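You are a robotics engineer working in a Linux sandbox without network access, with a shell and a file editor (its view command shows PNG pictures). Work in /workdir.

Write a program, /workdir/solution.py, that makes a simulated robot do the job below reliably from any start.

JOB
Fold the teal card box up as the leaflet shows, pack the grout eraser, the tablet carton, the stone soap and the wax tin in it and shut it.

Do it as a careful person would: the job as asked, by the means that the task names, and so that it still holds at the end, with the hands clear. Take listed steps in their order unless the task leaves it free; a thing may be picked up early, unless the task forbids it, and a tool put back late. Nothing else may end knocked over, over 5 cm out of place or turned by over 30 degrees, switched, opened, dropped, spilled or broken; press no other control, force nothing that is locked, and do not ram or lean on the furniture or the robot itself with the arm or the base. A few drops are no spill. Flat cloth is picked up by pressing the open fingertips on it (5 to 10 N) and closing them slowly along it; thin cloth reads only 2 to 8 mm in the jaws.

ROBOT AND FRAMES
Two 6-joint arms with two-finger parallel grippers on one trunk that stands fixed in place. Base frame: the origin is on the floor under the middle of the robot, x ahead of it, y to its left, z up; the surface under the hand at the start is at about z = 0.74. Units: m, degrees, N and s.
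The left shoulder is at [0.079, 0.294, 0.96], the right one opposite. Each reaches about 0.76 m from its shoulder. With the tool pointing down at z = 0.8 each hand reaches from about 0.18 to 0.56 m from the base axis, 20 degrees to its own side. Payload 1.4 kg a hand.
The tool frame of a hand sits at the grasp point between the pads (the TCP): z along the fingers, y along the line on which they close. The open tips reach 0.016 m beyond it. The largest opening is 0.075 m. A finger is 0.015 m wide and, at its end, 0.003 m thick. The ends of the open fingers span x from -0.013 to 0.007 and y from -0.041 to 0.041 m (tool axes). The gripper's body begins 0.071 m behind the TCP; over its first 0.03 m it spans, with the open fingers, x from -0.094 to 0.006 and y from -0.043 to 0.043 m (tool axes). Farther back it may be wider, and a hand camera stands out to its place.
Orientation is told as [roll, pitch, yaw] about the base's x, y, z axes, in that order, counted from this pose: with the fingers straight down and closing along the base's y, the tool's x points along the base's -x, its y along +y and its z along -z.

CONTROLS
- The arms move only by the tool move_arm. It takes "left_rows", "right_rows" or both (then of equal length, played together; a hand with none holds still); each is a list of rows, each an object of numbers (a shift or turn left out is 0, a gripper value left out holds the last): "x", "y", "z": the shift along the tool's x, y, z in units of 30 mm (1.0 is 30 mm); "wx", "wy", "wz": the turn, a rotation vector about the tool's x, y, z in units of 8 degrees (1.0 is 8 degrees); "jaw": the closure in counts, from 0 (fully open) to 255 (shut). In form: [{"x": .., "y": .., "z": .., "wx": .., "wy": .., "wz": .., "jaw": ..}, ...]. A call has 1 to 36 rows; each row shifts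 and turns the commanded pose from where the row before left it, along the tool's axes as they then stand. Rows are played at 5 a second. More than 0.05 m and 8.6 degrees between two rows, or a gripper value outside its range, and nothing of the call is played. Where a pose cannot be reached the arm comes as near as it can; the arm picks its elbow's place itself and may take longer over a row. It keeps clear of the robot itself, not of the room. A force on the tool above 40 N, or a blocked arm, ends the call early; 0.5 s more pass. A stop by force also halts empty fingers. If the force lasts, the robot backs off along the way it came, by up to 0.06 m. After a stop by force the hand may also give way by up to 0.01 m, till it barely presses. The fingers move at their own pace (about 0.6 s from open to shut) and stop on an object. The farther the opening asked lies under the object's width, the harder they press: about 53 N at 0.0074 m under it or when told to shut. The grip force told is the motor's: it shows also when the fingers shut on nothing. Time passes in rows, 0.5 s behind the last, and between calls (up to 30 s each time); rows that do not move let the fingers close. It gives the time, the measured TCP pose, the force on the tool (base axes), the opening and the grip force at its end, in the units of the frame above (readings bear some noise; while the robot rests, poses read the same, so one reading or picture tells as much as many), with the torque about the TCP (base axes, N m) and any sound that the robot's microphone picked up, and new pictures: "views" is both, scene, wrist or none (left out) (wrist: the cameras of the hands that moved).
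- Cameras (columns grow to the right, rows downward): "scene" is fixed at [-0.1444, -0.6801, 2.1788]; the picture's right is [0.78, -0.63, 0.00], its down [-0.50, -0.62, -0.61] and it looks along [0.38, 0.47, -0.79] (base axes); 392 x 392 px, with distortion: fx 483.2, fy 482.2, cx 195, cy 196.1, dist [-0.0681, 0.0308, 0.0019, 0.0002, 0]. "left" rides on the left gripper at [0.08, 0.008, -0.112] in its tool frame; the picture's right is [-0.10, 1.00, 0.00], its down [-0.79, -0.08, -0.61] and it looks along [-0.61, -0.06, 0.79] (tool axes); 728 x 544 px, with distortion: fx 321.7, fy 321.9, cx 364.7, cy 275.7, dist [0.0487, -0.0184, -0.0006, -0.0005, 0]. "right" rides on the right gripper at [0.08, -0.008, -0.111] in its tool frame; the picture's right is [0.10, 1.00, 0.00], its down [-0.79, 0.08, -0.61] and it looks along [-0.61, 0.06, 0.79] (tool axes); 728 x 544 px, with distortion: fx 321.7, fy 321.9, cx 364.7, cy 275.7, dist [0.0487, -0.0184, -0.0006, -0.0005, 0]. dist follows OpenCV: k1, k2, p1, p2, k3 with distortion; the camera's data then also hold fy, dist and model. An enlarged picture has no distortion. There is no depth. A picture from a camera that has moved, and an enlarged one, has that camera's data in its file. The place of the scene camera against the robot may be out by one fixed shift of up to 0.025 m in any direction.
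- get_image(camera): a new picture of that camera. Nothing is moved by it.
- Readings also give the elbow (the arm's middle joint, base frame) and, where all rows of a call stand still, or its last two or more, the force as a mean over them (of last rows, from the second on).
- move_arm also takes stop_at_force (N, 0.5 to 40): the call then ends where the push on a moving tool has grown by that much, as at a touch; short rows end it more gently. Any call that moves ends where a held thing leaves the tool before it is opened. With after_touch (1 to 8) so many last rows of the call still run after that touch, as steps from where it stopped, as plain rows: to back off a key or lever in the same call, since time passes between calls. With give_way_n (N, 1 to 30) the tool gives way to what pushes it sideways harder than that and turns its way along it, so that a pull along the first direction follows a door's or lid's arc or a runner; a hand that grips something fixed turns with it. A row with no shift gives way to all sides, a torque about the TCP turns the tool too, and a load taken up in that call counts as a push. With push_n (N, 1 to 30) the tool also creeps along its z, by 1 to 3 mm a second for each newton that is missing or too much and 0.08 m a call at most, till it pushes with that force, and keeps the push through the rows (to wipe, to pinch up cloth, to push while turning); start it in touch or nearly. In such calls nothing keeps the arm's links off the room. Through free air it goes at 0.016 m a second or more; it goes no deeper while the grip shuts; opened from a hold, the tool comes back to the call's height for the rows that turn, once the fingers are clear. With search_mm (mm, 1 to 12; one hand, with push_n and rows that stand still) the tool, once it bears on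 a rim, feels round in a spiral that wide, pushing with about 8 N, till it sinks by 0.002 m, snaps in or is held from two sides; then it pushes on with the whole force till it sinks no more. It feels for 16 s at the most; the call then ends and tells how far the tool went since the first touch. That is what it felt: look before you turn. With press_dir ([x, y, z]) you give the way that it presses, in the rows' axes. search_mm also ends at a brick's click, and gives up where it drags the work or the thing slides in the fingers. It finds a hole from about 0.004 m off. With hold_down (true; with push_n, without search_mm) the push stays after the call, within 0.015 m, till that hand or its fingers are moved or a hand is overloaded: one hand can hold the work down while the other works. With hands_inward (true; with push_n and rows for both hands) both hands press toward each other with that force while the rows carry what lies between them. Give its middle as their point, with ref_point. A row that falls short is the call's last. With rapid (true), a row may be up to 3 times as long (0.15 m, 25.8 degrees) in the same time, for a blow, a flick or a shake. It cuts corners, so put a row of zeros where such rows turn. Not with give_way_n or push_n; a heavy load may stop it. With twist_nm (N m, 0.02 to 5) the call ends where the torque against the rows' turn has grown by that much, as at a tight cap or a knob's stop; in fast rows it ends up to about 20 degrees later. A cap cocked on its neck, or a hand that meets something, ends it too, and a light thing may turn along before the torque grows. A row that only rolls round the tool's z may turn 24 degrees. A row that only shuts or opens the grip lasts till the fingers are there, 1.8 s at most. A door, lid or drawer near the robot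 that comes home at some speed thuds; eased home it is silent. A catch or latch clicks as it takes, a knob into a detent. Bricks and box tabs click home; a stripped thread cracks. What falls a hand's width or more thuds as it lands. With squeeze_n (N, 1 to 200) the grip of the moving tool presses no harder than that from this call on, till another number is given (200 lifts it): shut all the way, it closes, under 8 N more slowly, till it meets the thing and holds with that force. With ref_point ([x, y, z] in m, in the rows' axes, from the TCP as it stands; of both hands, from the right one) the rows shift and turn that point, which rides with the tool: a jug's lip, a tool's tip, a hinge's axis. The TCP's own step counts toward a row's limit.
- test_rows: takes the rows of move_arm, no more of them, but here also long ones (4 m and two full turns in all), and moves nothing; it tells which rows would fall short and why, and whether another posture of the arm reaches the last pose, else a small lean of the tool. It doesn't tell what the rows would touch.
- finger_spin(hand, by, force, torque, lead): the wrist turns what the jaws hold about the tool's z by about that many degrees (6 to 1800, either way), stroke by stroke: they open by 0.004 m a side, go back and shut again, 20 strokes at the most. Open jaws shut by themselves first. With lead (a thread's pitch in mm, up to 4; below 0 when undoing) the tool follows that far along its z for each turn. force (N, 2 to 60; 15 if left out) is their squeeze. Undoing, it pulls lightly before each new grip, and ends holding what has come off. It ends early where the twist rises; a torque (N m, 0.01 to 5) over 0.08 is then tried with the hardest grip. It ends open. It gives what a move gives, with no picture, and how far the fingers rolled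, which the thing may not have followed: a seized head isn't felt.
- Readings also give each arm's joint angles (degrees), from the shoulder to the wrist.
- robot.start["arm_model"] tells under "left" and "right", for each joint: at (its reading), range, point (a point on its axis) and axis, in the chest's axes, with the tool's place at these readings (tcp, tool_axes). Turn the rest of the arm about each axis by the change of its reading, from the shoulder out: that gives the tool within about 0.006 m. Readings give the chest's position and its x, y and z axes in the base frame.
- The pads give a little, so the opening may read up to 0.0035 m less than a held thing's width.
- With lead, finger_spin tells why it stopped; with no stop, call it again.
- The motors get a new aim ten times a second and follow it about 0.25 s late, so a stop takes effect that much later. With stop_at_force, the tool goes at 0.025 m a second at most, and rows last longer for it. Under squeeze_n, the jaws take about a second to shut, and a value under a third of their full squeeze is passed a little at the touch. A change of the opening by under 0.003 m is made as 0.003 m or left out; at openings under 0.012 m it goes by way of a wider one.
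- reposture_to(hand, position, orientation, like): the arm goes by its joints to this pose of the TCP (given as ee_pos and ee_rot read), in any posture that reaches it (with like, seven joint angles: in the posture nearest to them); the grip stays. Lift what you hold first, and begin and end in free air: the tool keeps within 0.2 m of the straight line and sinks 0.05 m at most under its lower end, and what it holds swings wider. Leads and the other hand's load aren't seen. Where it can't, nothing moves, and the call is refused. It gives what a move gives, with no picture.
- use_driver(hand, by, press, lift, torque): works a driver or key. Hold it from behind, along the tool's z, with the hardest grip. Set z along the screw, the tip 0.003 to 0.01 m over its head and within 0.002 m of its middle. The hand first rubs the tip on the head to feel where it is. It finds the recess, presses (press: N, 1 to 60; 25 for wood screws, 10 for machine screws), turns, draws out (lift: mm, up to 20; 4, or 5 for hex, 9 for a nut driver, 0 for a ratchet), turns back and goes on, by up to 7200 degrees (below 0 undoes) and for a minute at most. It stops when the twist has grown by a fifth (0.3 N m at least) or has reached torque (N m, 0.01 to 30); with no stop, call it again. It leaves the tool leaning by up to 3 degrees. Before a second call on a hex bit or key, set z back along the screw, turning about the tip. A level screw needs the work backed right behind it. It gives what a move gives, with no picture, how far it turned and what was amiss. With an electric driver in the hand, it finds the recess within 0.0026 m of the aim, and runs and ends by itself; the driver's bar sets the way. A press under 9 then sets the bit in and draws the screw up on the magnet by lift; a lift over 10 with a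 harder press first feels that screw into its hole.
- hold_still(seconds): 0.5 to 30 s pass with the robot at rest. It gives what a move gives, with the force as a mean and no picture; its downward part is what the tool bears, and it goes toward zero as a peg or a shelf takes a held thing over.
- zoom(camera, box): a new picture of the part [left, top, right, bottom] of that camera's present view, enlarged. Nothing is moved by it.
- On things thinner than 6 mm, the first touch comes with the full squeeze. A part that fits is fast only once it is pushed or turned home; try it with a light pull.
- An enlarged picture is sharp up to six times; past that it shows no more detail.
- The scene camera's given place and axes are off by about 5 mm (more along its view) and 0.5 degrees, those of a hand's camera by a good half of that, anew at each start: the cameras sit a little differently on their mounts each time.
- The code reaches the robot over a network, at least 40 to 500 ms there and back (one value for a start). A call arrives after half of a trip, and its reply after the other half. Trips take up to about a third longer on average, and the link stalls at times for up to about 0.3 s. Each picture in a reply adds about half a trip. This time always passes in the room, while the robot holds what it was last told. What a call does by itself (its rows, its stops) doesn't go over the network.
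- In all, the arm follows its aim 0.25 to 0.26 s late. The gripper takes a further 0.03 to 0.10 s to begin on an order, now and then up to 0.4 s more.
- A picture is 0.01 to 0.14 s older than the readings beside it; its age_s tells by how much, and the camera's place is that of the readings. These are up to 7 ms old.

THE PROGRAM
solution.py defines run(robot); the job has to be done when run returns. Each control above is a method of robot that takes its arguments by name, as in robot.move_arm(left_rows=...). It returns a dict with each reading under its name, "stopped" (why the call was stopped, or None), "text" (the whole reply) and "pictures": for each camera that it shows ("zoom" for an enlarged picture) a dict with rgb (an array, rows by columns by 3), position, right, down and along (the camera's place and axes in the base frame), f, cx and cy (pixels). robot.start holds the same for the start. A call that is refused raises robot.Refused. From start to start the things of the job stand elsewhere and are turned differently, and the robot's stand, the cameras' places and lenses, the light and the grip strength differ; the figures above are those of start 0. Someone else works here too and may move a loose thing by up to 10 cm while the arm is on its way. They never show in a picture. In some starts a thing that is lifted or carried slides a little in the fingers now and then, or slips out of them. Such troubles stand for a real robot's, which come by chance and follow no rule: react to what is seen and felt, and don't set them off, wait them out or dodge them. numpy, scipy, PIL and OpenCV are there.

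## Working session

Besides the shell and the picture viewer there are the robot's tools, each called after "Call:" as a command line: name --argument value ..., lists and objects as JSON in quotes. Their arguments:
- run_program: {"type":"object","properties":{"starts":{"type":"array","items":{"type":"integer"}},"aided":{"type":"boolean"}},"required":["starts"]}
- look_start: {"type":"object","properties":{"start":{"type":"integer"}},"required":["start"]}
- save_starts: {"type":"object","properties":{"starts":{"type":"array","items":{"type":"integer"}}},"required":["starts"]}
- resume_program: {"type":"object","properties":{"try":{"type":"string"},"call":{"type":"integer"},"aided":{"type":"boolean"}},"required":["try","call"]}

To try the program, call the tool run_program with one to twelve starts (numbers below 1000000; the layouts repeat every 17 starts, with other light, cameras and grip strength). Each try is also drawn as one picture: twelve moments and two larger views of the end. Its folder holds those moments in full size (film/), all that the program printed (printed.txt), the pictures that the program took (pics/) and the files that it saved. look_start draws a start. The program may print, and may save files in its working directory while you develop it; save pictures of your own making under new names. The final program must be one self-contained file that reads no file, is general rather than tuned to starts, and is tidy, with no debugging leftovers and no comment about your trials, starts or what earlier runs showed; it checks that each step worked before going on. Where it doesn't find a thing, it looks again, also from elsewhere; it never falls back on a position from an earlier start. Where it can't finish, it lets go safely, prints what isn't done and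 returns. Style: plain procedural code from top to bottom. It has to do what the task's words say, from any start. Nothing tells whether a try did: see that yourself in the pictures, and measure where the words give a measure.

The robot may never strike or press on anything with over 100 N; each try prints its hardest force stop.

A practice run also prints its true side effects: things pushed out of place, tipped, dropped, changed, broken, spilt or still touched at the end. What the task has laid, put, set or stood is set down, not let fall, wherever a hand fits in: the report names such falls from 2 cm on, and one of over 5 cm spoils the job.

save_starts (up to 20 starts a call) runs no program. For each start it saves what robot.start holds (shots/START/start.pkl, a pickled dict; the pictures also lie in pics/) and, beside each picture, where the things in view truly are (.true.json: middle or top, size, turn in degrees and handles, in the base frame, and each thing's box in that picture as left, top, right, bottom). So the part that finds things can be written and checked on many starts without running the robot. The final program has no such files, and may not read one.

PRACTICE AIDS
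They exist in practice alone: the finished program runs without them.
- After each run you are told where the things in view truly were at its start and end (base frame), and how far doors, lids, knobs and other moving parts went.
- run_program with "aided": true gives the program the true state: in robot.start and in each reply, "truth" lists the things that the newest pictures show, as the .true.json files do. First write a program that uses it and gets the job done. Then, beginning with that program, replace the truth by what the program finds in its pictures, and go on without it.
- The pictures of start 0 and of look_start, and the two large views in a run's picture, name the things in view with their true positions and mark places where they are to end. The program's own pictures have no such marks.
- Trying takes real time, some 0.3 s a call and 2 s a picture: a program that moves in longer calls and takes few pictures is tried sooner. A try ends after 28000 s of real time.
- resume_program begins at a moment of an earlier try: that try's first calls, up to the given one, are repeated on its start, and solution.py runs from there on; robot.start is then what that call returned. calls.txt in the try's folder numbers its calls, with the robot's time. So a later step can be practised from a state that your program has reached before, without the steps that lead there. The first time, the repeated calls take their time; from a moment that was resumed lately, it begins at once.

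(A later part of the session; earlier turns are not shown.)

```bash
cd /workdir; cat src/g_main.py; cat src/z*.py 2>/dev/null | head -5; cat dev/devlib.py
```

```text
# ---------------------------------------------------------------- the job

def back_off():
    """Set down what is held, let go, and lift low hands clear."""
    for hand in HANDS:
        (p, R), opening = aimed(hand), world.reply[hand + "_opening"] * 1000
        gripping = world.arms[hand].jaw > 250 and opening > 1
        ways = [way((*p[:2], 12), R, step=10)] if gripping and opening > 20 and p[2] > 20 else []
        p = ways[0].p if ways else p
        if p[2] < 130:
            away = p + 12 * Z - 35 * R[:, 2]
            ways += [way(p, R, jaw=opening + 20 if gripping else None, rows=3), way(p + 12 * Z, R), way(away, R), way(away + 60 * Z, R)]
        for w in ways:
            with suppress(Trouble):
                move(hand, [w], squeeze_n=200)


def attempt(what, done, check, step, *arguments, tries=4):
    """Do a step and check on it, again if need be."""
    for _ in range(tries):
        if done():
            return
        try:
            step(*arguments)
        except Trouble as trouble:
            print(f"Trouble with {what}: {trouble}")
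            back_off()
        try:
            check()
        except Trouble:
            back_off()
            check()
    if not done():
        raise Trouble(f"{what} didn't succeed")


def find_place(usual, step, *arguments):
    """The place nearest to the usual one where the box lies free and the step is within easy reach."""
    shifts = sorted(product((0, -20, 20, -40, 40), (0, 30, -30, 60, 90), (0, 10, -10, 20, -20, 30)),
                    key=lambda shift: np.linalg.norm(vec(*shift) * (1, 1, 2)))
    for margin, shift in product((7, 4), shifts):
        place = np.add(usual, shift)
        if lies_free(on_table(*place)) and rehearse(step, *arguments, margin=margin, box=on_table(*place)):
            return place
    raise Trouble("there is no room")


def make_room(usual, step, *arguments):
    """Move the box if a step can't be done where it lies."""
    if not rehearse(step, *arguments):
        place = find_place(usual, step, *arguments)
        attempt("moving the box", lambda: rehearse(step, *arguments), survey, move_box, place, tries=14)


def at_place(usual, step, *arguments):
    make_room(usual, step, *arguments)
    step(*arguments)


def fold(what, names, least, usual, step, *arguments, tries=4, also=lambda: True):
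    """Do a folding step till the panels are seen to stand at the least angle."""
    attempt(what, lambda: all(world.folds[name] > angle for name, angle in zip(names, least)) and also(),
            lambda: survey(*names), at_place, usual, step, *arguments, tries=tries)


def raise_sides():
    for name in ("side+", "side-"):
        fold("raising a side", [name], [80], SIDES_PLACE, raise_side, name, tries=9)
    world.live += [name for name in PANELS if "ear" in name]


def close_front():
    chain_names = ["front", "top", "inner"]
    fold("folding the front ears", ["front ear+", "front ear-"], [EAR_IN] * 2, EARS_PLACE, fold_ears, "front")
    fold("raising the front wall", chain_names, [20], EARS_PLACE, start_front)
    world.clicks = 0
    fold("locking the front wall", chain_names, [78], MAIN_PLACE, lock_front, tries=6, also=lambda: world.clicks)
    locked = chain_names + ["front ear+", "front ear-", "side+", "side-"]
    world.folds.update(dict.fromkeys(locked, 90))
    world.live = [name for name in world.live if name not in locked]


def close_back():
    fold("folding the back ears", ["back ear+", "back ear-"], [EAR_IN] * 2, MAIN_PLACE, fold_ears, "back")
    fold("raising the back wall", ["back", "lid", "flap"], [25], MAIN_PLACE, choose, raise_back, [(15,), (25,), (35,)])


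def shape_lid():
    for name in ("wing-", "wing+"):
        fold("folding a wing", [name], [86], WINGS_PLACE, bend_up, name, 154, 20, -10, 19)
    fold("folding the flap", ["flap"], [48], MAIN_PLACE, bend_up, "flap", 114, 0.5, 18, 19)


def packed(name):
    """Whether a thing lies in the box, clear of where the lid's wings and flap come down."""
    return in_the_box(name, (78.5, 60))


def pack_and_shut():
    for name in GOODS:
        if not packed(name):
            pack(name)
    shut_lid()


def pack_goods():
    for _ in range(3):
        with suppress(Trouble):
            make_room(MAIN_PLACE, pack_and_shut)
        for name in GOODS:
            attempt(f"packing the {name}", lambda: packed(name), lambda: find_goods(name), at_place, MAIN_PLACE, pack, name, tries=5)
        survey()
        make_room(MAIN_PLACE, shut_lid)
        find_goods(*GOODS)
        if all(map(packed, GOODS)):
            return
    raise Trouble("the goods don't lie in the box")


def close_lid():
    fold("shutting the lid", ["back", "lid", "flap"], [78, 78], MAIN_PLACE, shut_lid)


def run(robot):
    begin(robot)
    steps = {"find the blank": find_blank, "find the goods": find_tray, "raise the sides": raise_sides,
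             "fold and lock the front wall": close_front, "raise the back wall": close_back,
             "fold the lid's wings and flap": shape_lid, "pack the goods": pack_goods, "shut the lid": close_lid}
    try:
        for name in list(steps):
            steps[name]()
            del steps[name]
    except Trouble as trouble:
        print(f"Stopped, as {trouble}. Not done: {'; '.join(steps)}.")
        back_off()
    for hand in HANDS:
        with suppress(Trouble):
            park(hand)
# ---- dev helpers
import pickle, time, builtins
np.set_printoptions(precision=1,suppress=True,linewidth=220)
SIM=None
import faulthandler
def watchdog(s): faulthandler.dump_traceback_later(s,exit=True,file=open('watchdog.txt','w'))
def snap(tag='',**k):
    if SIM: SIM.snap(tag,**k)
def print(*a): log('PRINT',*a)
def log(*a,**k):
    with open('log.txt','a') as f: builtins.print(*a,file=f)
LIMIT=4000
class Wrap:
    def __init__(s,robot,n=0): s._r=robot; s.n=n; s.start=robot.start; s.Refused=robot.Refused; s.t0=time.time(); watchdog(200)
    def __getattr__(s,name):
        f=getattr(s._r,name)
        def g(**kw):
            watchdog(420); r=f(**kw); s.n+=1; watchdog(200)
            if time.time()-s.t0>LIMIT: raise SystemExit('real time limit')
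            x=[l for l in r.get('text','').split('\n') if l and not l.startswith(('t:','left_','right_','chest','left joints allow','right joints allow','truth','stops so far'))]
            if x and name!='get_image': log('   TEXT',' / '.join(x)[:420])
            for t in r.get('truth',[]): world.truth[t['name'].replace('teal card box ','')]=t|{'n':s.n}
            return r
        return g
SHORT={'left side':'side-','right side':'side+','left front ear':'front ear-','right front ear':'front ear+','left back ear':'back ear-','right back ear':'back ear+','front wall':'front','wall top':'top','inner wall':'inner','back wall':'back','lid':'lid'}
def tname(n):
    if n in SHORT: return SHORT[n]
    if 'wing' in n: return 'wing-' if 'left' in n else 'wing+'
    return 'flap' if 'flap' in n else n
def tfolds(): return {tname(n):t['now'] for n,t in world.truth.items() if 'now' in t}
def tbox():
    b=world.truth['teal card box']; return pose(turn([0,0,b['yaw']]),[b['centre'][0]*1000,b['centre'][1]*1000,740])
def tstate():
    b=world.truth['teal card box']; d=inverse(world.box)@world.gauge@tbox() if hasattr(world,'gauge') else np.eye(4)
    return f"box {d[0,3]:.0f},{d[1,3]:.0f},{turn_of(d[:3,:3])[2]:.0f} z{b['centre'][2]*1000-741:.0f} t{b['tilt']} "+' '.join(f"{tname(n).replace('front ear','fe').replace('back ear','be')}:{t['now']:.0f}{'' if t['n']==world.robot.n else '?'}" for n,t in sorted(world.truth.items()) if 'now' in t and abs(t['now'])>1.5 and not(tname(n) in HIDE and abs(t['now']-91)<6))
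def dev_obstacles():
    t=world.truth.get('grey goods tray')
    if t: world.tray=apply(world.gauge@on_table(t['centre'][0]*1000,t['centre'][1]*1000,t['yaw']),[(x,y,12) for x in np.linspace(-85,85,9) for y in np.linspace(-110,110,11)])
    world.goods=tgoods(); note_obstacles()
def sync(): world.box=world.gauge@tbox(); world.folds=dict.fromkeys(PANELS,0.)|tfolds()
def sh(n): return n.replace('front ear','fe').replace('back ear','be')
_survey=survey; FALLBACK=True
def survey(*a):
    was=tstate(); world.worked=a; world.tag='survey'; world.shares=[]
    if SIM:
        world.live=sorted({*world.live,*a}); park('right'); sync()
        for q in nearest_first('left',islice(viewpoints('left',apply(world.box,box_points(world.folds))),2*PICS)): travel({'left':q},0)
        sync(); err=''
    else:
        try: _survey(*a)
        except Trouble as t: log('VISIONFAIL',t); raise
        d=inverse(world.box)@world.gauge@tbox(); T=tfolds(); e={n:world.folds[n]-T.get(n,0) for n in PANELS}; e['top']+=e.pop('inner')
        err=f"err {d[0,3]:.1f},{d[1,3]:.1f},{yaw_of(d):.1f} "+' '.join(f'{sh(n)}{v:+.0f}' for n,v in e.items() if abs(v)>4.5)+' sh '+','.join(f'{s:.2f}' for s in world.shares)
        if FALLBACK and (np.linalg.norm(d[:2,3])>9 or any(abs(e.get(n,0))>20 for n in a if n!='top')): log('VISIONFAIL'); sync()
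    log('  SURVEY',tbox()[:2,3].round(),round(yaw_of(tbox())),was,'|',err,'t',world.reply['t'],'n',world.robot.n)
    if not SIM: dump(f'n{world.robot.n}')
_fit_box=fit_box
def fit_box(*a):
    r=_fit_box(*a); vars(world).setdefault('shares',[]).append(r[1]); return r
_look=look
def look(camera,q=None,jaw=None):
    if SIM:
        if q is not None: travel({camera:q},jaw)
        return None
    s=_look(camera,q,jaw)
    if camera in HANDS:
        d=dict(n=world.robot.n,tag=getattr(world,'tag',''),worked=getattr(world,'worked',()),live=world.live,hand=camera,q=true_joints(camera),camera=inverse(s.view),tool=tool_pose(camera),position=s.picture['position'],picture={k:v for k,v in s.picture.items() if k!='rgb'},
          was=(world.box,dict(world.folds)),truth=dict(world.truth),gauge=getattr(world,'gauge',np.eye(4)),opening=world.reply[camera+'_opening'])
        with open('shots.pkl','ab') as f: pickle.dump(d,f)
    return s
_find_blank=find_blank; _find_goods=find_goods; _find_tray=find_tray; _offset_seen=offset_seen
def find_blank():
    world.tag='cal'; which()
    if SIM: world.box=tbox(); world.gauge=np.eye(4); park('left','right'); sync(); return
    _find_blank(); world.gauge=world.box@inverse(tbox()); log('gauge',turn_of(world.gauge[:3,:3]),world.box[:3,3]-tbox()[:3,3],'t',world.reply['t'])
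def gerr(names):
    T=tgoods(); return ' '.join(f"{n.split()[1]}{(world.goods[n]-T[n])[:2,3].round()}{0 if 'tin' in n else (yaw_of(world.goods[n])-yaw_of(T[n])+90)%180-90:.0f}" for n in names if n in T and n in world.goods)
def find_goods(*names):
    world.tag='tray'
    if SIM: world.goods.update({n:tgoods()[n] for n in names}); note_obstacles()
    else: _find_goods(*names)
    log('  GOODS',gerr(names),'|',gstate(names),'t',world.reply['t'],'n',world.robot.n)
def find_tray():
    if SIM: return dev_obstacles()
    _find_tray(); t=world.truth.get('grey goods tray')
    if t: log('  TRAY',(world.tray.mean(0)-apply(world.gauge,np.array(t['centre'])*1000))[:2].round(),round((np.degrees(np.arctan2(*(world.tray[11]-world.tray[0])[1::-1]))-t['yaw']+90)%180-90))
def offset_seen(hand,name,frame):
    if world.rehearsal: return _offset_seen(hand,name,frame)
    world.tag='hover'; r=None if SIM else _offset_seen(hand,name,frame); o=inverse(world.box@frame)@tgoods()[name]; true=vec(*o[:2,3],0),0 if 'tin' in name else (yaw_of(o)+90)%180-90
    log('  OFFSET',name,r and (r[0][:2].round(1),round(r[1])),'true',o[:3,3].round(1),round(true[1]),'tilt',world.truth[name].get('tilt')); return true if SIM else r
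def dump(name): pickle.dump({k:v for k,v in vars(world).items() if k!='robot'}|{'n':world.robot.n,'reply':world.reply|{'pictures':{}}},open(('/tmp/sim/' if SIM else '')+f'ck_{name}.pkl','wb'))
PICS=0; HIDE=()
def dev_begin(robot):
    world.truth={t['name'].replace('teal card box ',''):t|{'n':0} for t in robot.start.get('truth',[])}; begin(Wrap(robot))
def ckpt(name):
    if SIM: SIM.save(name)
    log('CKPT',name,world.robot.n,'t',world.reply['t'],'real',round(time.time()-world.robot.t0))
    dump(name)
def restore(robot,f=None,local=None):
    """f: remote checkpoint(s) 'NNN/name' (the start is found from the arm model); local: replica checkpoint"""
    if SIM and not local or not SIM and not f:
        dev_begin(robot); find_blank(); find_tray(); return
    if SIM: SIM.load(local); d=pickle.load(open(f'/tmp/sim/ck_{local}.pkl','rb'))
    else:
        import glob
        C=[pickle.load(open(p,'rb')) for g in f.split() for p in glob.glob('/workdir/runs/%s*/ck_%s.pkl'%tuple(g.split('/')))]
        d=min(C,key=lambda d:sum(np.abs(np.array(d['reply'][h+'_ee_pos'])-robot.start[h+'_ee_pos']).sum() for h in HANDS)+abs(d['reply']['t']-robot.start['t'])/100)
    world.robot=Wrap(robot,d.pop('n')); vars(world).update(dict(live=[n for n,a in d['folds'].items() if abs(a)>3],clicks=0,goods={},tray=d['obstacles'])|d); world.rehearsal=0
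_move=move; SPLIT=False; VIEW=None; QUIET=False
def move(h,ways,**kw):
    import sys
    if world.rehearsal: return _move(h,ways,**kw)
    fr=sys._getframe(1); tag=fr.f_code.co_name
    k=SPLIT if SPLIT and len(ways)>1 else len(ways)
    for i in range(0,len(ways),k):
        part=ways[i:i+k]; w=part[-1]
        try: _move(h,part,**kw)
        finally:
            p,R=in_box(h,w.at); s=f"{h[0]} {w.p.round()} e{(p-w.p).round()} r{turn_of(R@w.R.T).round()} F{(world.box[:3,:3].T@world.reply[h+'_force']).round()} w{world.reply[h+'_opening']*1000:.0f} g{world.reply[h+'_gripper_force']:.0f}".replace('. ',' ').replace('.]',']').replace('-0','0')
            if QUIET and SIM: SIM.quiet()
            if not QUIET: log(world.robot.n,tag,' '.join(s.split()).replace('[ ','['),'|',tstate(),'|',SIM.touch(True) if SIM else '')
            if VIEW is not None: snap(f'{world.robot.n} {tag}',**VIEW)
_together=together
def together(l,r):
    try: _together(l,r)
    finally:
        if not world.rehearsal and not QUIET:
            log(world.robot.n,'both',*[f"{w.p.round()} e{(in_box(h,w.at)[0]-w.p).round()}" for h,w in (('left',l[-1]),('right',r[-1]))],'|',tstate(),'|',SIM.touch(True) if SIM else '')
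            if VIEW is not None: snap(f'{world.robot.n} both',**VIEW)
def dev(**k): globals().update(k)
def pic(*cams):
    for c in cams: world.reply=world.reply|world.robot.get_image(camera=c)
def gf(h): return f"g{world.reply[h+'_gripper_force']:.0f} o{world.reply[h+'_opening']*1000:.1f}"
LAY=[(411,209),(420,203),(368,155),(356,309),(412,160),(415,184),(367,-4),(403,191),(413,131),(437,148),(511,164),(435,204),(414,162),(477,55),(358,127),(504,168),(440,210)]
def which():
    if not hasattr(world,'layout'): world.layout=int(np.linalg.norm(np.array(LAY)-tbox()[:2,3],axis=1).argmin())
    return world.layout
def safe(f,*a,**k):
    try: f(*a,**k); return True
    except Trouble as e: log('TROUBLE',f.__name__,a,e); back_off()
def tgoods(): return {n:world.gauge@pose(turn(t['yaw']*Z),(t['centre'][0]*1000,t['centre'][1]*1000,t['centre'][2]*1000-GOODS[n].size[2]/2)) for n,t in world.truth.items() if n in GOODS}
def gstate(names=GOODS):
    B=inverse(world.gauge@tbox()); return ' '.join(f"{n.split()[1]}{(B@T)[:3,3].round()}{yaw_of(B@T):.0f}t{world.truth[n].get('tilt')}" for n,T in tgoods().items() if n in names)
ALL=('front','top','inner','front ear+','front ear-','back ear+','back ear-','side+','side-')
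def steps(*fs):
    for f in fs:
        try: f()
        except Trouble as t: log('FAILED',f.__name__,t); back_off(); return
        ckpt(f.__name__)
    park(*HANDS); wait(3); log('END',tstate())
```

```bash
cd /workdir; cat src/a_core.py src/b_box.py
```

```text
from contextlib import suppress
from itertools import islice, product
from types import SimpleNamespace

import cv2
import numpy as np
from scipy.ndimage import map_coordinates
from scipy.optimize import least_squares
from scipy.spatial.transform import Rotation

# Lengths are in mm, forces in N and angles in degrees; only joint angles are in radians.
HANDS = ("left", "right")
OTHER = {"left": "right", "right": "left"}
SIDE = {"left": 1, "right": -1}
X, Y, Z = np.eye(3)
TABLE = 740.0
TIP = np.array([-1.5, 0.0, 16.0])
STIFFNESS = np.array([75, 75, 80, 15, 11, 10]) * 1000.0
FRICTION_LAG = np.radians([0.15, 0.8, 0.7, 0.4, 0.4, 0.4])
FLEX = np.array([0, 0.9, 0.5, 7.5, 0, 0]) * 1e-6
BACKLASH = np.radians([0, 0, 0, 0.15, 0.25, 0.25])
USUAL_ERRORS = np.r_[np.zeros(13), -0.7, np.zeros(3)]
ERROR_SPREAD = np.r_[0.5, 0.4, 0.5, 2, 1.5, 2.5, [0.22] * 3, [2.7] * 3, 0.3, 0.25, 10, 5, 2]

world = SimpleNamespace()


class Trouble(Exception):
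    """A step that could not be brought off."""


# ---------------------------------------------------------------- geometry

def vec(*v):
    return np.array(v, float)


def unit(v):
    return np.asarray(v, float) / np.linalg.norm(v)


def turn(rotation_vector):
    return cv2.Rodrigues(np.radians(np.asarray(rotation_vector, float)))[0]


def turn_of(R):
    return np.degrees(Rotation.from_matrix(R).as_rotvec())


def pose(R=np.eye(3), p=(0, 0, 0)):
    T = np.eye(4)
    T[:3, :3], T[:3, 3] = R, p
    return T


def apply(T, points):
    return np.asarray(points, float) @ T[:3, :3].T + T[:3, 3]


def inverse(T):
    return pose(T[:3, :3].T, -T[:3, :3].T @ T[:3, 3])


def about(point, rotation_vector):
    R = turn(rotation_vector)
    return pose(R, point - R @ point)


def nudge(six):
    return pose(turn(six[:3]), six[3:])


def tool(z, x):
    """Tool axes with the fingers along z and the camera's side toward x."""
    z = unit(z)
    x = unit(np.asarray(x, float) - z * np.dot(z, x))
    return np.stack([x, np.cross(z, x), z], 1)


def leaning(toward, angle, x):
    """Tool axes that lean from straight down toward a direction, with the camera's side toward x."""
    return tool(-Z * np.cos(np.radians(angle)) - unit(toward) * np.sin(np.radians(angle)), x)


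def on_table(x, y, yaw):
    return pose(turn(yaw * Z), (x, y, TABLE))


def yaw_of(T):
    return np.degrees(np.arctan2(T[1, 0], T[0, 0]))


def heading(angle):
    return vec(np.cos(np.radians(angle)), np.sin(np.radians(angle)), 0)


# ---------------------------------------------------------------- arms

def make_arm(start, hand):
    model, used = start["arm_model"][hand], [0, 1, 3, 4, 5, 6]
    chest = pose(np.array(start["chest axes"]).T, np.array(start["chest position"]) * 1000)
    axes = np.array(model["axis"])[used] @ chest[:3, :3].T
    home = pose(Rotation.from_matrix(np.array(model["tool_axes"]).T).as_matrix(), np.array(model["tcp"]) * 1000)
    told = SimpleNamespace(zero=np.radians(model["at"])[used], limits=np.radians(model["range"])[used],
                           points=apply(chest, np.array(model["point"])[used] * 1000),
                           axes=axes / np.linalg.norm(axes, axis=1)[:, None], home=chest @ home)
    return SimpleNamespace(**vars(told), told=told, jaw=0.0)


def set_errors(arm, errors):
    """Make the arm's true chain from the told one: joint offsets, the camera's seat, the base's tilt and shift."""
    told = arm.told
    base = pose(p=errors[14:]) @ about(told.points[0], (*errors[12:14], 0))
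    arm.zero, arm.camera = told.zero - np.radians(errors[:6]), arm.seat @ nudge(errors[6:12])
    arm.points, arm.axes, arm.home = apply(base, told.points), told.axes @ base[:3, :3].T, base @ told.home


def chain(arm, q):
    """The tool's pose, and a point on each joint's axis with its direction."""
    R, t, points, axes = np.eye(3), np.zeros(3), np.empty((6, 3)), np.empty((6, 3))
    for i in range(6):
        points[i], axes[i] = R @ arm.points[i] + t, R @ arm.axes[i]
        R = R @ cv2.Rodrigues(arm.axes[i] * (q[i] - arm.zero[i]))[0]
        t = points[i] - R @ arm.points[i]
    return pose(R, t) @ arm.home, points, axes


def cross(a, b):
    return a[..., [1, 2, 0]] * b[..., [2, 0, 1]] - a[..., [2, 0, 1]] * b[..., [1, 2, 0]]


def solve_joints(arm, goal, q, rounds=40, margin=0.0):
    """Joint angles that bring the tool nearest to goal, and the miss that is left."""
    for _ in range(rounds):
        T, points, axes = chain(arm, q)
        miss = np.r_[goal[:3, 3] - T[:3, 3], 200 * cv2.Rodrigues(goal[:3, :3] @ T[:3, :3].T)[0].ravel()]
        if abs(miss).max() < 0.02:
            break
        J = np.hstack([cross(axes, T[:3, 3] - points), 200 * axes]).T
        step = np.linalg.solve(J.T @ J + 10 * np.eye(6), J.T @ miss)
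        q = np.clip(q + step * min(1, 0.4 / abs(step).max()), arm.limits[:, 0] + margin, arm.limits[:, 1] - margin)
    return q, np.linalg.norm(miss)


def sag(arm, q):
    """How far the links hang beyond the motors' readings under their own weight."""
    T, points, axes = chain(arm, q)
    torque = np.zeros(6)
    for mass, centre, last in ((0.9, points[1:3].mean(0), 1), (1.2, points[2:4].mean(0), 2),
                               (0.4, points[4], 3), (0.7, apply(T, (-40, 0, -130)), 5)):
        torque[:last + 1] += (cross(axes, centre - points) @ (-9.81 * mass * Z))[:last + 1]
    return FLEX * torque + BACKLASH * np.tanh(torque / 100)


def read_pose(hand):
    R = Rotation.from_euler("xyz", world.reply[hand + "_ee_rot"], degrees=True).as_matrix() @ np.diag([-1, 1, -1])
    return pose(R, np.array(world.reply[hand + "_ee_pos"]) * 1000)


def read_joints(hand):
    rough = np.radians(world.reply[hand + "_joint angles"])[[0, 1, 3, 4, 5, 6]]
    return solve_joints(world.arms[hand].told, read_pose(hand), rough, 3)[0]


def true_joints(hand):
    arm, q = world.arms[hand], read_joints(hand)
    return q + sag(arm, q)


def tool_pose(hand):
    return chain(world.arms[hand], true_joints(hand))[0]


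def rebase(hand):
    """Take up planning from where the arm now rests."""
    arm = world.arms[hand]
    arm.command, arm.q, arm.trim = read_pose(hand), true_joints(hand), np.zeros(6)
    arm.push, arm.lag = np.zeros(6), np.zeros(6)


def begin(robot):
    world.robot, world.reply, world.rehearsal, world.clicks = robot, robot.start, 0, 0
    world.box, world.folds, world.live = on_table(420, 100, 0), dict.fromkeys(PANELS, 0.0), []
    world.goods, world.tray, world.obstacles = {}, np.zeros((0, 3)), np.zeros((0, 3))
    world.arms = {hand: make_arm(robot.start, hand) for hand in HANDS}
    for hand, arm in world.arms.items():
        arm.seat = inverse(read_pose(hand)) @ camera_pose(robot.start["pictures"][hand])
        set_errors(arm, USUAL_ERRORS)
        rebase(hand)


def call(control, **arguments):
    """Use one of the robot's controls and take in its reply."""
    try:
        world.reply = world.reply | getattr(world.robot, control)(**arguments)
    except world.robot.Refused as refusal:
        world.reply = world.reply | {"stopped": str(refusal), "text": "", "pictures": {}}
    if "out of reach" in world.reply["text"]:
        world.reply["stopped"] = "out of reach"
    if "heard" in world.reply["text"]:
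        world.clicks += world.reply["text"].split("heard")[1].split("\n")[0].count("click")


# ---------------------------------------------------------------- motion

def way(p, R, force=(0, 0, 0), at=TIP, jaw=None, step=20, rows=1, moment=(0, 0, 0)):
    """A waypoint in the box's frame: the tool's point `at` goes to p and pushes there with `force`."""
    return SimpleNamespace(p=np.asarray(p, float), R=R, force=np.asarray(force, float), at=np.asarray(at, float),
                           jaw=jaw, step=step, rows=rows, moment=np.asarray(moment, float))


def placed(frame, ways):
    """Waypoints given in another frame."""
    R = frame[:3, :3]
    return [way(apply(frame, w.p), R @ w.R, R @ w.force, w.at, w.jaw, w.step, w.rows, R @ w.moment) for w in ways]


def trace(hand, ways, box):
    """Joint angles, joint loads and jaw orders, row by row, for straight runs through the waypoints."""
    arm = world.arms[hand]
    q, push, samples = arm.q, arm.push, []
    for w in ways:
        T, before = chain(arm, q)[0], push
        p0, p1, spin = apply(T, w.at), apply(box, w.p), turn_of(box[:3, :3] @ w.R @ T[:3, :3].T)
        n = int(np.ceil(max(w.rows, np.linalg.norm(p1 - p0) / w.step, np.linalg.norm(spin) / 7)))
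        for s in np.arange(1, n + 1) / n:
            R, p = turn(spin * s) @ T[:3, :3], p0 + (p1 - p0) * s
            q, miss = solve_joints(arm, pose(R, p - R @ w.at), q, 12)
            if miss > 8 or world.rehearsal and not easy(hand, q):
                raise Trouble(f"the {hand} hand can't reach")
            _, points, axes = chain(arm, q)
            push = before * (1 - s) + s * (cross(axes, p - points) @ box[:3, :3] @ w.force + axes @ box[:3, :3] @ w.moment)
            samples.append((q, push, w.jaw))
    return samples


def commands(hand, samples, reach, swing):
    """Rows that lead the soft joints through the samples, ahead by their friction and load."""
    arm, rows = world.arms[hand], []
    for q, push, jaw in samples:
        arm.lag = np.clip(arm.lag + (q - arm.q) / np.radians(0.15), -1, 1)
        arm.trim = arm.trim * np.exp(-abs(q - arm.q) / np.radians(4))
        arm.q, arm.push = q, push
        aim = q - sag(arm, q) + push / STIFFNESS + arm.lag * FRICTION_LAG + arm.trim
        goal = chain(arm.told, np.clip(aim, *arm.limits.T))[0]
        change = inverse(arm.command) @ goal
        shift, spin = change[:3, 3], turn_of(change[:3, :3])
        n = int(np.ceil(max(1, np.linalg.norm(shift) / reach, np.linalg.norm(spin) / swing)))
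        group = []
        for i in range(n):
            values = np.r_[turn(-spin * i / n) @ shift / n / 30, spin / n / 8]
            group.append(dict(zip(("x", "y", "z", "wx", "wy", "wz"), map(float, values))))
        if jaw is not None:
            arm.jaw = group[0]["jaw"] = float(np.clip(255 * (1 - jaw / 75), 0, 255))
        rows.append(group)
        arm.command = goal
    return rows


def play(samples, **options):
    """Play the hands' samples together; returns why they were stopped, if they were."""
    if world.rehearsal:
        for hand, run in samples.items():
            world.arms[hand].q, world.arms[hand].push, _ = run[-1]
        return None
    limits = (140, 24) if options.get("rapid") else (48, 8.3)
    groups = {hand: commands(hand, s, *limits) for hand, s in samples.items()}
    rows = {hand: [] for hand in groups}
    for i in range(max(map(len, groups.values()))):
        for hand in groups:
            rows[hand] += groups[hand][i] if i < len(groups[hand]) else []
        longest = max(map(len, rows.values()))
        for hand in groups:
            rows[hand] += [{"x": 0.0}] * (longest - len(rows[hand]))
    for i in range(0, longest, 36):
        call("move_arm", **{hand + "_rows": r[i:i + 36] for hand, r in rows.items()}, **options)
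        if world.reply["stopped"]:
            for hand in HANDS:
                rebase(hand)
            break
    return world.reply["stopped"]


def move(hand, ways, **options):
    stopped = play({hand: trace(hand, ways, world.box)}, **options)
    if stopped:
        raise Trouble(stopped)


    stopped = play({"left": trace("left", left, world.box), "right": trace("right", right, world.box)})
    if stopped:
        raise Trouble(stopped)


def wait(seconds):
    if not world.rehearsal:
        call("hold_still", seconds=seconds)


def settle(hand, within=1.2, at=TIP):
    """Work off what friction has left of the last move; only in free air."""
    arm = world.arms[hand]
    for _ in range(0 if world.rehearsal else 4):
        q = true_joints(hand)
        if np.linalg.norm(apply(chain(arm, q)[0], at) - apply(chain(arm, arm.q)[0], at)) < within:
            return
        short = arm.q - q
        matters = abs(short) > np.radians([0.05, 0.08, 0.08, 0.15, 0.15, 0.3])
        onward = matters & (short * arm.lag > 0)
        arm.trim = np.where(onward, arm.trim + 0.6 * short, np.where(matters, 0, arm.trim))
        arm.lag = np.where(matters & ~onward, np.sign(short), arm.lag)
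        play({hand: [(arm.q, arm.push, None)] * 2})


def joint_run(start, goal, pace=14):
    """A straight run in joint space, row by row."""
    n = int(np.ceil(max(1, (np.degrees(abs(goal - start)) * (1.6, 1.6, 1.3, 1, 1, 0.7)).max() / pace)))
    return np.linspace(start, goal, n + 1)[1:]


def in_box(hand, at=TIP):
    """Where a point of the tool is, and the tool's axes, in the box's frame."""
    T = inverse(world.box) @ tool_pose(hand)
    return apply(T, at), T[:3, :3]


def finger(sign, opening=75.0):
    """The inner edge of one fingertip, in the tool's frame."""
    return TIP + sign * opening / 2 * Y


# ---------------------------------------------------------------- the box

CARD = 2.8


def mirrored(half):
    return half + [(-x, y) for x, y in half[::-1]]


def make_panels():
    """Each panel of the flat blank: its parent, a point on its crease, the crease's direction and its outline."""
    panels = {
        "floor": (None, None, None, mirrored([(86.5, -66.5), (86.5, 66.5)])),
        "front": ("floor", (0, -66.5), -X, mirrored([(88.3, -111.8), (88.3, -66.5)])),
        "top": ("front", (0, -111.8), -X, mirrored([(83.7, -118.4), (84, -111.8)])),
        "inner": ("top", (0, -118.4), -X, mirrored([(29.3, -161.6), (32.5, -164.6), (62.7, -164.6), (66, -161.6),
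                                                    (80.7, -161.6), (83.7, -118.4)])),
        "back": ("floor", (0, 66.5), X, mirrored([(86.5, 66.5), (86.5, 112)])),
        "lid": ("back", (0, 112), X, mirrored([(82.7, 112), (82.7, 234.5)])),
        "flap": ("lid", (0, 234.5), X, mirrored([(77, 234.5), (65.2, 270.8)])),
    }
    for s, mark in ((1, "+"), (-1, "-")):
        for name, parent, point, axis, outline in (
                ("side", "floor", (86.5, 0), -s * Y, [(86.5, -63.3), (131.4, -63.3), (131.4, 63.3), (86.5, 63.3)]),
                ("front ear", "side" + mark, (110, -63.3), -X,
                 [(90, -121.8), (119.5, -121.8), (129.6, -101.3), (129.6, -63.3), (90, -63.3)]),
                ("back ear", "side" + mark, (110, 63.3), X,
                 [(90, 63.3), (129.5, 63.3), (129.5, 95.2), (119.5, 115.3), (90, 115.3)]),
                ("wing", "lid", (82.2, 185), -s * Y, [(82.7, 118), (89.5, 119.8), (97, 125), (103.7, 132.2), (111.5, 144),
                                                    (118.7, 158.4), (118.7, 213), (82.7, 227.8)])):
            panels[name + mark] = (parent, (s * point[0], point[1]), axis, [(s * x, y) for x, y in outline][::s])
    return {name: SimpleNamespace(parent=parent, point=point and vec(*point, CARD / 2), axis=axis,
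                                  outline=np.array(outline, float), corners=np.c_[outline, [CARD / 2] * len(outline)],
                                  top=point and np.c_[[np.sign(point[0]) * 129.6] * 12, point[1] + axis[0] * np.linspace(4, 36, 12), [CARD / 2] * 12],
                                  length=parent and (np.subtract(outline, point) @ cross(Z, axis)[:2]).max())
            for name, (parent, point, axis, outline) in panels.items()}


PANELS = make_panels()
SLOTS = [np.array([(s * 29.3, -62.4), (s * 29.3, -57.5), (s * 66.1, -57.5), (s * 66.1, -62.4)][::s]) for s in (1, -1)]


def panel_poses(folds):
    poses = {"floor": np.eye(4)}
    for name, panel in PANELS.items():
        if panel.parent:
            poses[name] = poses[panel.parent] @ about(panel.point, panel.axis * folds.get(name, 0))
    return poses


def crease_frame(name, folds=None):
    """The middle of a crease, with x across it as if its panel lay flat and z toward the inside of the box."""
    panel = PANELS[name]
    axes = np.stack([cross(Z, panel.axis), -panel.axis, Z], 1)
    return panel_poses(world.folds if folds is None else folds)[panel.parent] @ pose(axes, panel.point)


def along(angle):
    """The direction of a panel folded by this angle, in its crease's frame."""
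    return vec(np.cos(np.radians(angle)), 0, np.sin(np.radians(angle)))


def box_points(folds):
    """Points round the edges of all panels, in the box's frame."""
    poses = panel_poses(folds)
    rims = {name: rim(panel.outline, 20)[0] for name, panel in PANELS.items()}
    return np.vstack([apply(poses[name], np.c_[points, np.full(len(points), CARD)]) for name, points in rims.items()])


def within(outline, points):
    """Which of the points lie within the outline."""
    a, b = outline[:, None], np.roll(outline, -1, 0)[:, None]
    x, y = points[..., 0].ravel(), points[..., 1].ravel()
    straddles = (a[..., 1] > y) != (b[..., 1] > y)
    beyond = x < a[..., 0] + (y - a[..., 1]) * (b[..., 0] - a[..., 0]) / (b[..., 1] - a[..., 1] + 1e-9)
    return ((straddles & beyond).sum(0) % 2 == 1).reshape(points.shape[:-1])


def rim(outline, spacing):
    """Points along an anticlockwise outline, with the outward direction at each."""
    points, outward = [], []
    for a, b in zip(outline, np.roll(outline, -1, 0)):
        length = np.linalg.norm(b - a)
        along = (b - a) / length
        for s in np.arange(2.5, length - 2, spacing):
            points.append(a + along * s)
            outward.append((along[1], -along[0]))
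    return np.array(points), np.array(outward)


def is_cut(points, outward):
    """Which rim points lie on a cut edge rather than on a crease."""
    return ~np.any([within(panel.outline, points + 4.5 * outward) for panel in PANELS.values()], 0)


def blank_rim():
    parts = [rim(outline, 3) for outline in [panel.outline for panel in PANELS.values()] + SLOTS]
    points, outward = map(np.vstack, zip(*parts))
    free = is_cut(points, outward)
    free[-len(parts[-1][0]) * 2:] = True
    return np.c_[points[free], np.full(free.sum(), CARD)], np.c_[outward[free], np.zeros(free.sum())]


def make_rims():
    parts = [rim(panel.outline, 5) for panel in PANELS.values()]
    points, outward = map(np.vstack, zip(*parts))
    panel = np.repeat(range(len(parts)), [len(part[0]) for part in parts])
    return SimpleNamespace(panel=panel, points=np.c_[points, 0 * panel], outward=np.c_[outward, 0 * panel], cut=is_cut(points, outward))


RIMS = make_rims()
```

```bash
cd /workdir; cat src/d_moves.py src/d_view.py
```

```text
# ---------------------------------------------------------------- getting about

HULL = np.array([(x, y, z) for z, xs, ys in ((16, (0,), (-40, 0, 40)), (-20, (-38, 4), (-45, 0, 45)),
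                                             (-60, (-95, -45, 6), (-55, 0, 55)), (-105, (55, 105), (-24, 24)),
                                             (-150, (-75, -15), (-30, 30))) for x in xs for y in ys], float)
SOLID = HULL * np.where(HULL[:, 2:] > -30, (1, 0.2, 1), 1)


def joints_for(hand, w, box=None, q=None, margin=1):
    """Joint angles for a waypoint, or None if it is out of reach."""
    arm, box = world.arms[hand], world.box if box is None else box
    R = box[:3, :3] @ w.R
    q, miss = solve_joints(arm, pose(R, apply(box, w.p) - R @ w.at), arm.zero if q is None else q, 30, np.radians(margin))
    return q if miss < 1 else None


def body_gap(hand, q):
    """How far the fingers, the gripper's motor and the camera stay ahead of the robot's own body."""
    centre, motor, camera = apply(chain(world.arms[hand], q)[0], [(0, 0, 0), (-44, 0, -125), (85, 0, -115)])
    return min(centre[0] - 232, motor[0] - 212, camera[0] - (195 if camera[2] < 935 else 150))


def easy(hand, q, margin=None):
    """Whether a posture keeps a margin from the joints' ends, the robot's body and the things not being worked on."""
    arm, margin = world.arms[hand], margin or world.rehearsal
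    low, high = np.degrees(arm.limits.T)
    low[2] = 18
    if (np.degrees(q) < low + margin).any() or (np.degrees(q) > high - margin).any():
        return False
    gaps = apply(chain(arm, q)[0], SOLID)[:, None] - world.obstacles
    clash = world.rehearsal and ((np.hypot(gaps[..., 0], gaps[..., 1]) < 22) & (gaps[..., 2] < 8)).any()
    return body_gap(hand, q) > 2 * margin and not clash


def rehearse(step, *arguments, margin=2, box=None):
    """Whether a step can be done in easy postures; it is tried on the model alone."""
    kept = world.arms, world.box, world.folds, world.obstacles, world.rehearsal
    world.folds = dict(world.folds)
    world.arms = {hand: SimpleNamespace(**vars(arm)) for hand, arm in world.arms.items()}
    world.box, world.rehearsal = world.box if box is None else box, max(margin, world.rehearsal)
    try:
        step(*arguments)
        return True
    except Trouble:
        return False
    finally:
        world.arms, world.box, world.folds, world.obstacles, world.rehearsal = kept


def choose(step, options):
    """Do a step with the first of the options that is within reach."""
    for option in options:
        if rehearse(step, *option):
            return step(*option)
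    raise Trouble("out of reach")


def headroom(hand, qs):
    """How far the hand stays above the table and all that is on it, at each of these joint angles."""
    hull = np.array([apply(chain(world.arms[hand], q)[0], HULL) for q in qs])
    things = np.vstack([apply(world.box, box_points(world.folds)), world.obstacles])
    near = np.linalg.norm(hull[:, :, None, :2] - things[:, :2], axis=-1) < 30
    return (hull[..., 2] - np.where(near, things[:, 2], TABLE).max(-1)).min(-1)


def shifted(hand, q, by):
    arm = world.arms[hand]
    return solve_joints(arm, pose(p=by) @ chain(arm, q)[0], q, margin=0.03)[0]


def route(hand, goal):
    """Samples of a run to these joint angles that passes over everything."""
    start, best = world.arms[hand].q, None
    for by in (0 * Z, 40 * Z, 80 * Z, 80 * Z + 40 * X, 140 * Z, 140 * Z + 40 * X, 200 * Z):
        ends = [shifted(hand, q, by) for q in (start, goal)]
        crossing = np.linspace(*ends, 12)
        room = min(headroom(hand, crossing).min(), 15 + min(body_gap(hand, q) for q in crossing))
        if best is None or room > best[0]:
            best = room, [start, *ends, goal] if by.any() else [start, goal]
        if room > 15:
            break
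    return best[1]


def astray(hand):
    return not world.rehearsal and np.linalg.norm((read_pose(hand) - world.arms[hand].command)[:3, 3]) > 22


def travel(goals, jaw=None):
    """Bring hands through free air to the given joint angles; an arm whose aim has slipped is sent again."""
    for _ in range(2):
        samples = {}
        for hand, goal in goals.items():
            stops = [world.arms[hand].q, goal] if world.rehearsal else route(hand, goal)
            samples[hand] = [(q, np.zeros(6), jaw) for a, b in zip(stops, stops[1:]) for q in joint_run(a, b)]
            samples[hand].append(samples[hand][-1])
        stopped = play(samples, rapid=True)
        if stopped:
            raise Trouble(stopped)
        if any(map(astray, goals)):
            wait(1)
        goals = {hand: goal for hand, goal in goals.items() if astray(hand)}
        if not goals:
            return
        for hand in goals:
            arm = world.arms[hand]
            arm.command, arm.q = chain(arm.told, read_joints(hand) + arm.lag * FRICTION_LAG)[0], true_joints(hand)


def approach(hand, w):
    goal = joints_for(hand, w)
    if goal is None:
        raise Trouble(f"the {hand} hand can't reach")
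    travel({hand: goal}, w.jaw)


def parking(hand):
    arm = world.arms[hand]
    return solve_joints(arm, pose(tool(-Z, -X), (300, SIDE[hand] * 430, 980)), arm.zero)[0]


def park(*hands):
    goals = {hand: parking(hand) for hand in hands if abs(world.arms[hand].q - parking(hand)).max() > 0.1}
    if goals and not world.rehearsal:
        travel(goals)


def aimed(hand, at=TIP):
    """Where a point of the tool was last sent, and the tool's axes, in the box's frame."""
    arm = world.arms[hand]
    T = inverse(world.box) @ chain(arm, arm.q)[0]
    return apply(T, at), T[:3, :3]


def shoulderward(hand, frame=np.eye(4)):
    """The level direction to the hand's shoulder from a frame's origin, in that frame."""
    T = world.box @ frame
    return T[:3, :3].T @ unit((world.arms[hand].points[0] - T[:3, 3]) * (1, 1, 0))


def touch_down(spot, R, press):
    """Ways that set the fingertips down gently and then press."""
    return [way(spot + 12 * Z, R), way(spot - 2 * Z, R, step=7), way(spot, R, -press * Z, rows=3)]


def hold_down(hand, spot, R, press=13):
    """Pin the box to the table with the shut fingertips."""
    park(OTHER[hand])
    approach(hand, way((*spot[:2], 90), R, jaw=0))
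    move(hand, touch_down(spot, R, press))


def insist(hand, w, direction, within=5, limit=20):
    """Push ever harder in a direction till the tool gets to the waypoint; gives the force that it took."""
    force = w.force @ direction
    for _ in range(4):
        move(hand, [way(w.p, w.R, w.force + (force - w.force @ direction) * direction, w.at, w.jaw, rows=2)])
        short = (w.p - in_box(hand, w.at)[0]) @ direction
        if world.rehearsal or short < within or force >= limit:
            break
        force = min(force + 0.4 * short, limit)
    return force


def lift_off(hand, height=90):
    p, R = aimed(hand)
    move(hand, [way(p, R, rows=2), way((*p[:2], height), R, step=35)])


# ---------------------------------------------------------------- looking about

def view_way(hand, target, azimuth, slant, distance, rise=20):
    """A waypoint in the base frame from which the hand's camera sees the target above its fingers."""
    camera = world.arms[hand].camera
    sight = camera[:3, :3] @ turn(rise * X) @ Z
    R = leaning(heading(azimuth), slant, heading(azimuth)) @ tool(sight, X).T
    return way(target - distance * R @ sight, R, at=camera[:3, 3])


def viewpoint(hand, w):
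    """Joint angles for such a waypoint, or None if it isn't easy to get to."""
    q = joints_for(hand, w, np.eye(4))
    return q if q is not None and easy(hand, q, 5) and headroom(hand, [q])[0] > 35 else None


def in_sight(hand, w, points):
    """The share of the points that the camera sees from a waypoint, clear of its own gripper."""
    x, y, z = apply(inverse(pose(w.R @ world.arms[hand].camera[:3, :3], w.p)), points).T
    return ((abs(x) < 1.05 * z) & (y > -0.78 * z) & (y < abs(x) - 0.15 * z)).mean()


def viewpoints(hand, points, slants=(38, 48, 27), distances=(320, 380, 440)):
    """Joint angles from which the hand's camera sees most of the points, each from a new side."""
    target = (points.min(0) + points.max(0)) / 2
    home = unit((world.arms[hand].points[0] - target) * (1, 1, 0))
    azimuths, taken = [a for a in range(0, 360, 20) if heading(a) @ home > -0.5], []
    ways = {view: view_way(hand, target, *view) for view in product(azimuths, slants, distances)}
    for view in sorted(ways, key=lambda view: view[2] / 2000 + slants.index(view[1]) / 25 - in_sight(hand, ways[view], points)):
        if all(heading(view[0]) @ heading(a) < 0.51 for a in taken) and (q := viewpoint(hand, ways[view])) is not None:
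            taken.append(view[0])
            yield q


def nearest_first(hand, qs):
    qs, order = list(qs), [world.arms[hand].q]
    while qs:
        order.append(qs.pop(np.argmin([abs(q - order[-1]).max() for q in qs])))
    return order[1:]


def spread_viewpoints(hand, target, count=7):
    """Viewpoints all round the target, in arm postures that differ as much as may be."""
    ways = [view_way(hand, target, *view, rise=12) for view in product(range(0, 360, 20), (4, 24, 40, 54), (230, 320))]
    found, chosen = np.array([q for w in ways if (q := viewpoint(hand, w)) is not None]), []
    while len(chosen) < min(count, len(found)):
        gaps = np.linalg.norm((found[:, None] - (chosen or [found.mean(0)])) * (1.5, 1.5, 1.5, 1, 1, 0.5), axis=2)
        chosen.append(found[gaps.min(1).argmax()])
    return nearest_first(hand, chosen)


def look(camera, q=None, jaw=None):
    """A new shot from the scene camera or from a hand's, taken from these joint angles if any are given."""
    if q is not None:
        travel({camera: q}, jaw)
    for _ in range(4):
        before = [read_joints(hand) for hand in HANDS]
        call("get_image", camera=camera)
        if np.degrees(abs(np.subtract([read_joints(hand) for hand in HANDS], before))).max() < 0.12:
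            break
        wait(0.5)
    if camera not in world.reply["pictures"]:
        raise Trouble("there is no picture")
    picture = world.reply["pictures"][camera]
    return make_shot(picture, camera_at(camera, true_joints(camera)) if camera in HANDS else camera_pose(picture))


def spot_box(shots):
    """Search the whole table for the box, folded as it was last seen."""
    middle = world.folds | {"x": 420, "y": 60, "yaw": 0}
    world.box = place_of(search_place(lambda state: box_score(shots, state), middle, 300, 180, 50))


def sight_blank(hand, q):
    shot = look(hand, q, 0)
    state = search_place(lambda state: box_score([shot], state), world.folds | state_of(world.box), 80, 20)
    view, weight, agreeing = fit_blank(shot, shot.view @ place_of(state))
    return [(hand, true_joints(hand), view, weight)] if agreeing > 80 else []


def find_blank():
    """Find the flat blank, and learn from views of it where the hands and their cameras truly are."""
    shots = [make_shot(picture, camera_pose(picture)) for picture in world.reply["pictures"].values()]
    for _ in range(3):
        spot_box(shots)
        sightings = []
        for hand in HANDS[::-1]:
            park(OTHER[hand])
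            for q in spread_viewpoints(hand, apply(world.box, 40 * Y + 70 * (hand == "right") * shoulderward(hand))):
                sightings += sight_blank(hand, q)
        if min(sum(sighting[0] == hand for sighting in sightings) for hand in HANDS) > 2 and calibrate(sightings):
            return
        park(*HANDS)
        shots = [look("scene")]
    raise Trouble("the blank isn't to be made out")


def survey(*worked):
    """See from two sides where the box lies and how far its panels are folded."""
    world.live = sorted({*world.live, *worked})
    for again in range(4):
        hand = "left" if world.box[1, 3] > -120 else "right"
        park(OTHER[hand])
        points = apply(world.box, box_points(world.folds))
        shots = [look(hand, q, 0) for q in nearest_first(hand, islice(viewpoints(hand, points), 2 + (again > 0)))]
        was = world.folds | state_of(world.box)
        state, share = fit_box(shots, was, world.live if again else worked, world.live, *((120, 40) if again else (40, 20)))
        if share > (0.42, 0.36, 0.3, 0.25)[again]:
            world.box, world.folds = place_of(state), {name: state[name] for name in PANELS}
            if np.linalg.norm(apply(world.box, box_points(world.folds)).mean(0) - points.mean(0)) < 60 or again > 1:
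                return
        elif again:
            park(*HANDS)
            spot_box([look("scene")])
    raise Trouble("the box isn't to be made out")


def note_obstacles():
    tops = [apply(T, good_corners(name)) for name, T in world.goods.items() if not in_the_box(name)]
    world.obstacles = np.vstack([world.tray, *tops])


def find_goods(*names):
    """Look for the goods from where the hands are, then where they were last seen, and then all over the table."""
    known = [world.goods[name][:2, 3] for name in names if name in world.goods]
    missing = list(names)

    def note(shots):
        found = {name: T for name in missing if (T := fit_good(shots, name)) is not None}
        world.goods.update(found)
        note_obstacles()
        return [name for name in missing if name not in found]

    low = min(HANDS, key=lambda hand: tool_pose(hand)[2, 3])
    if len(names) == 1 and tool_pose(low)[2, 3] < TABLE + 130:
        missing = note([look(low)])
    for middle in ([np.mean(known, 0)] if known else []) + [(430, -190), (420, 20), (420, -380), (400, 220), (400, 420)]:
        hand, shots = "left" if middle[1] > 60 else "right", []
        points = vec(*middle, TABLE) + [120 * heading(a) for a in range(0, 360, 20)]
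        for q in islice(viewpoints(hand, points, (27, 16, 38), (300, 360)), 2 if missing else 0):
            if missing:
                park(OTHER[hand])
                shots.append(look(hand, q, 0))
                missing = note(shots)
    if missing:
        raise Trouble(f"the {missing[0]} isn't to be seen")


def find_tray():
    """Find the goods, and the tray that they lie on."""
    find_goods(*GOODS)
    middle = np.mean([T[:3, 3] for T in world.goods.values()], 0)
    hand, ring = "left" if middle[1] > 60 else "right", middle + [150 * heading(a) for a in range(0, 360, 20)]
    park(OTHER[hand])
    shots = [look(hand, q, 0) for q in nearest_first(hand, islice(viewpoints(hand, ring, (27, 16, 38), (340, 400)), 2))]
    world.tray = apply(fit_tray(shots, middle), [(x, y, 12) for x in np.linspace(-85, 85, 9) for y in np.linspace(-110, 110, 11)])
    note_obstacles()
```

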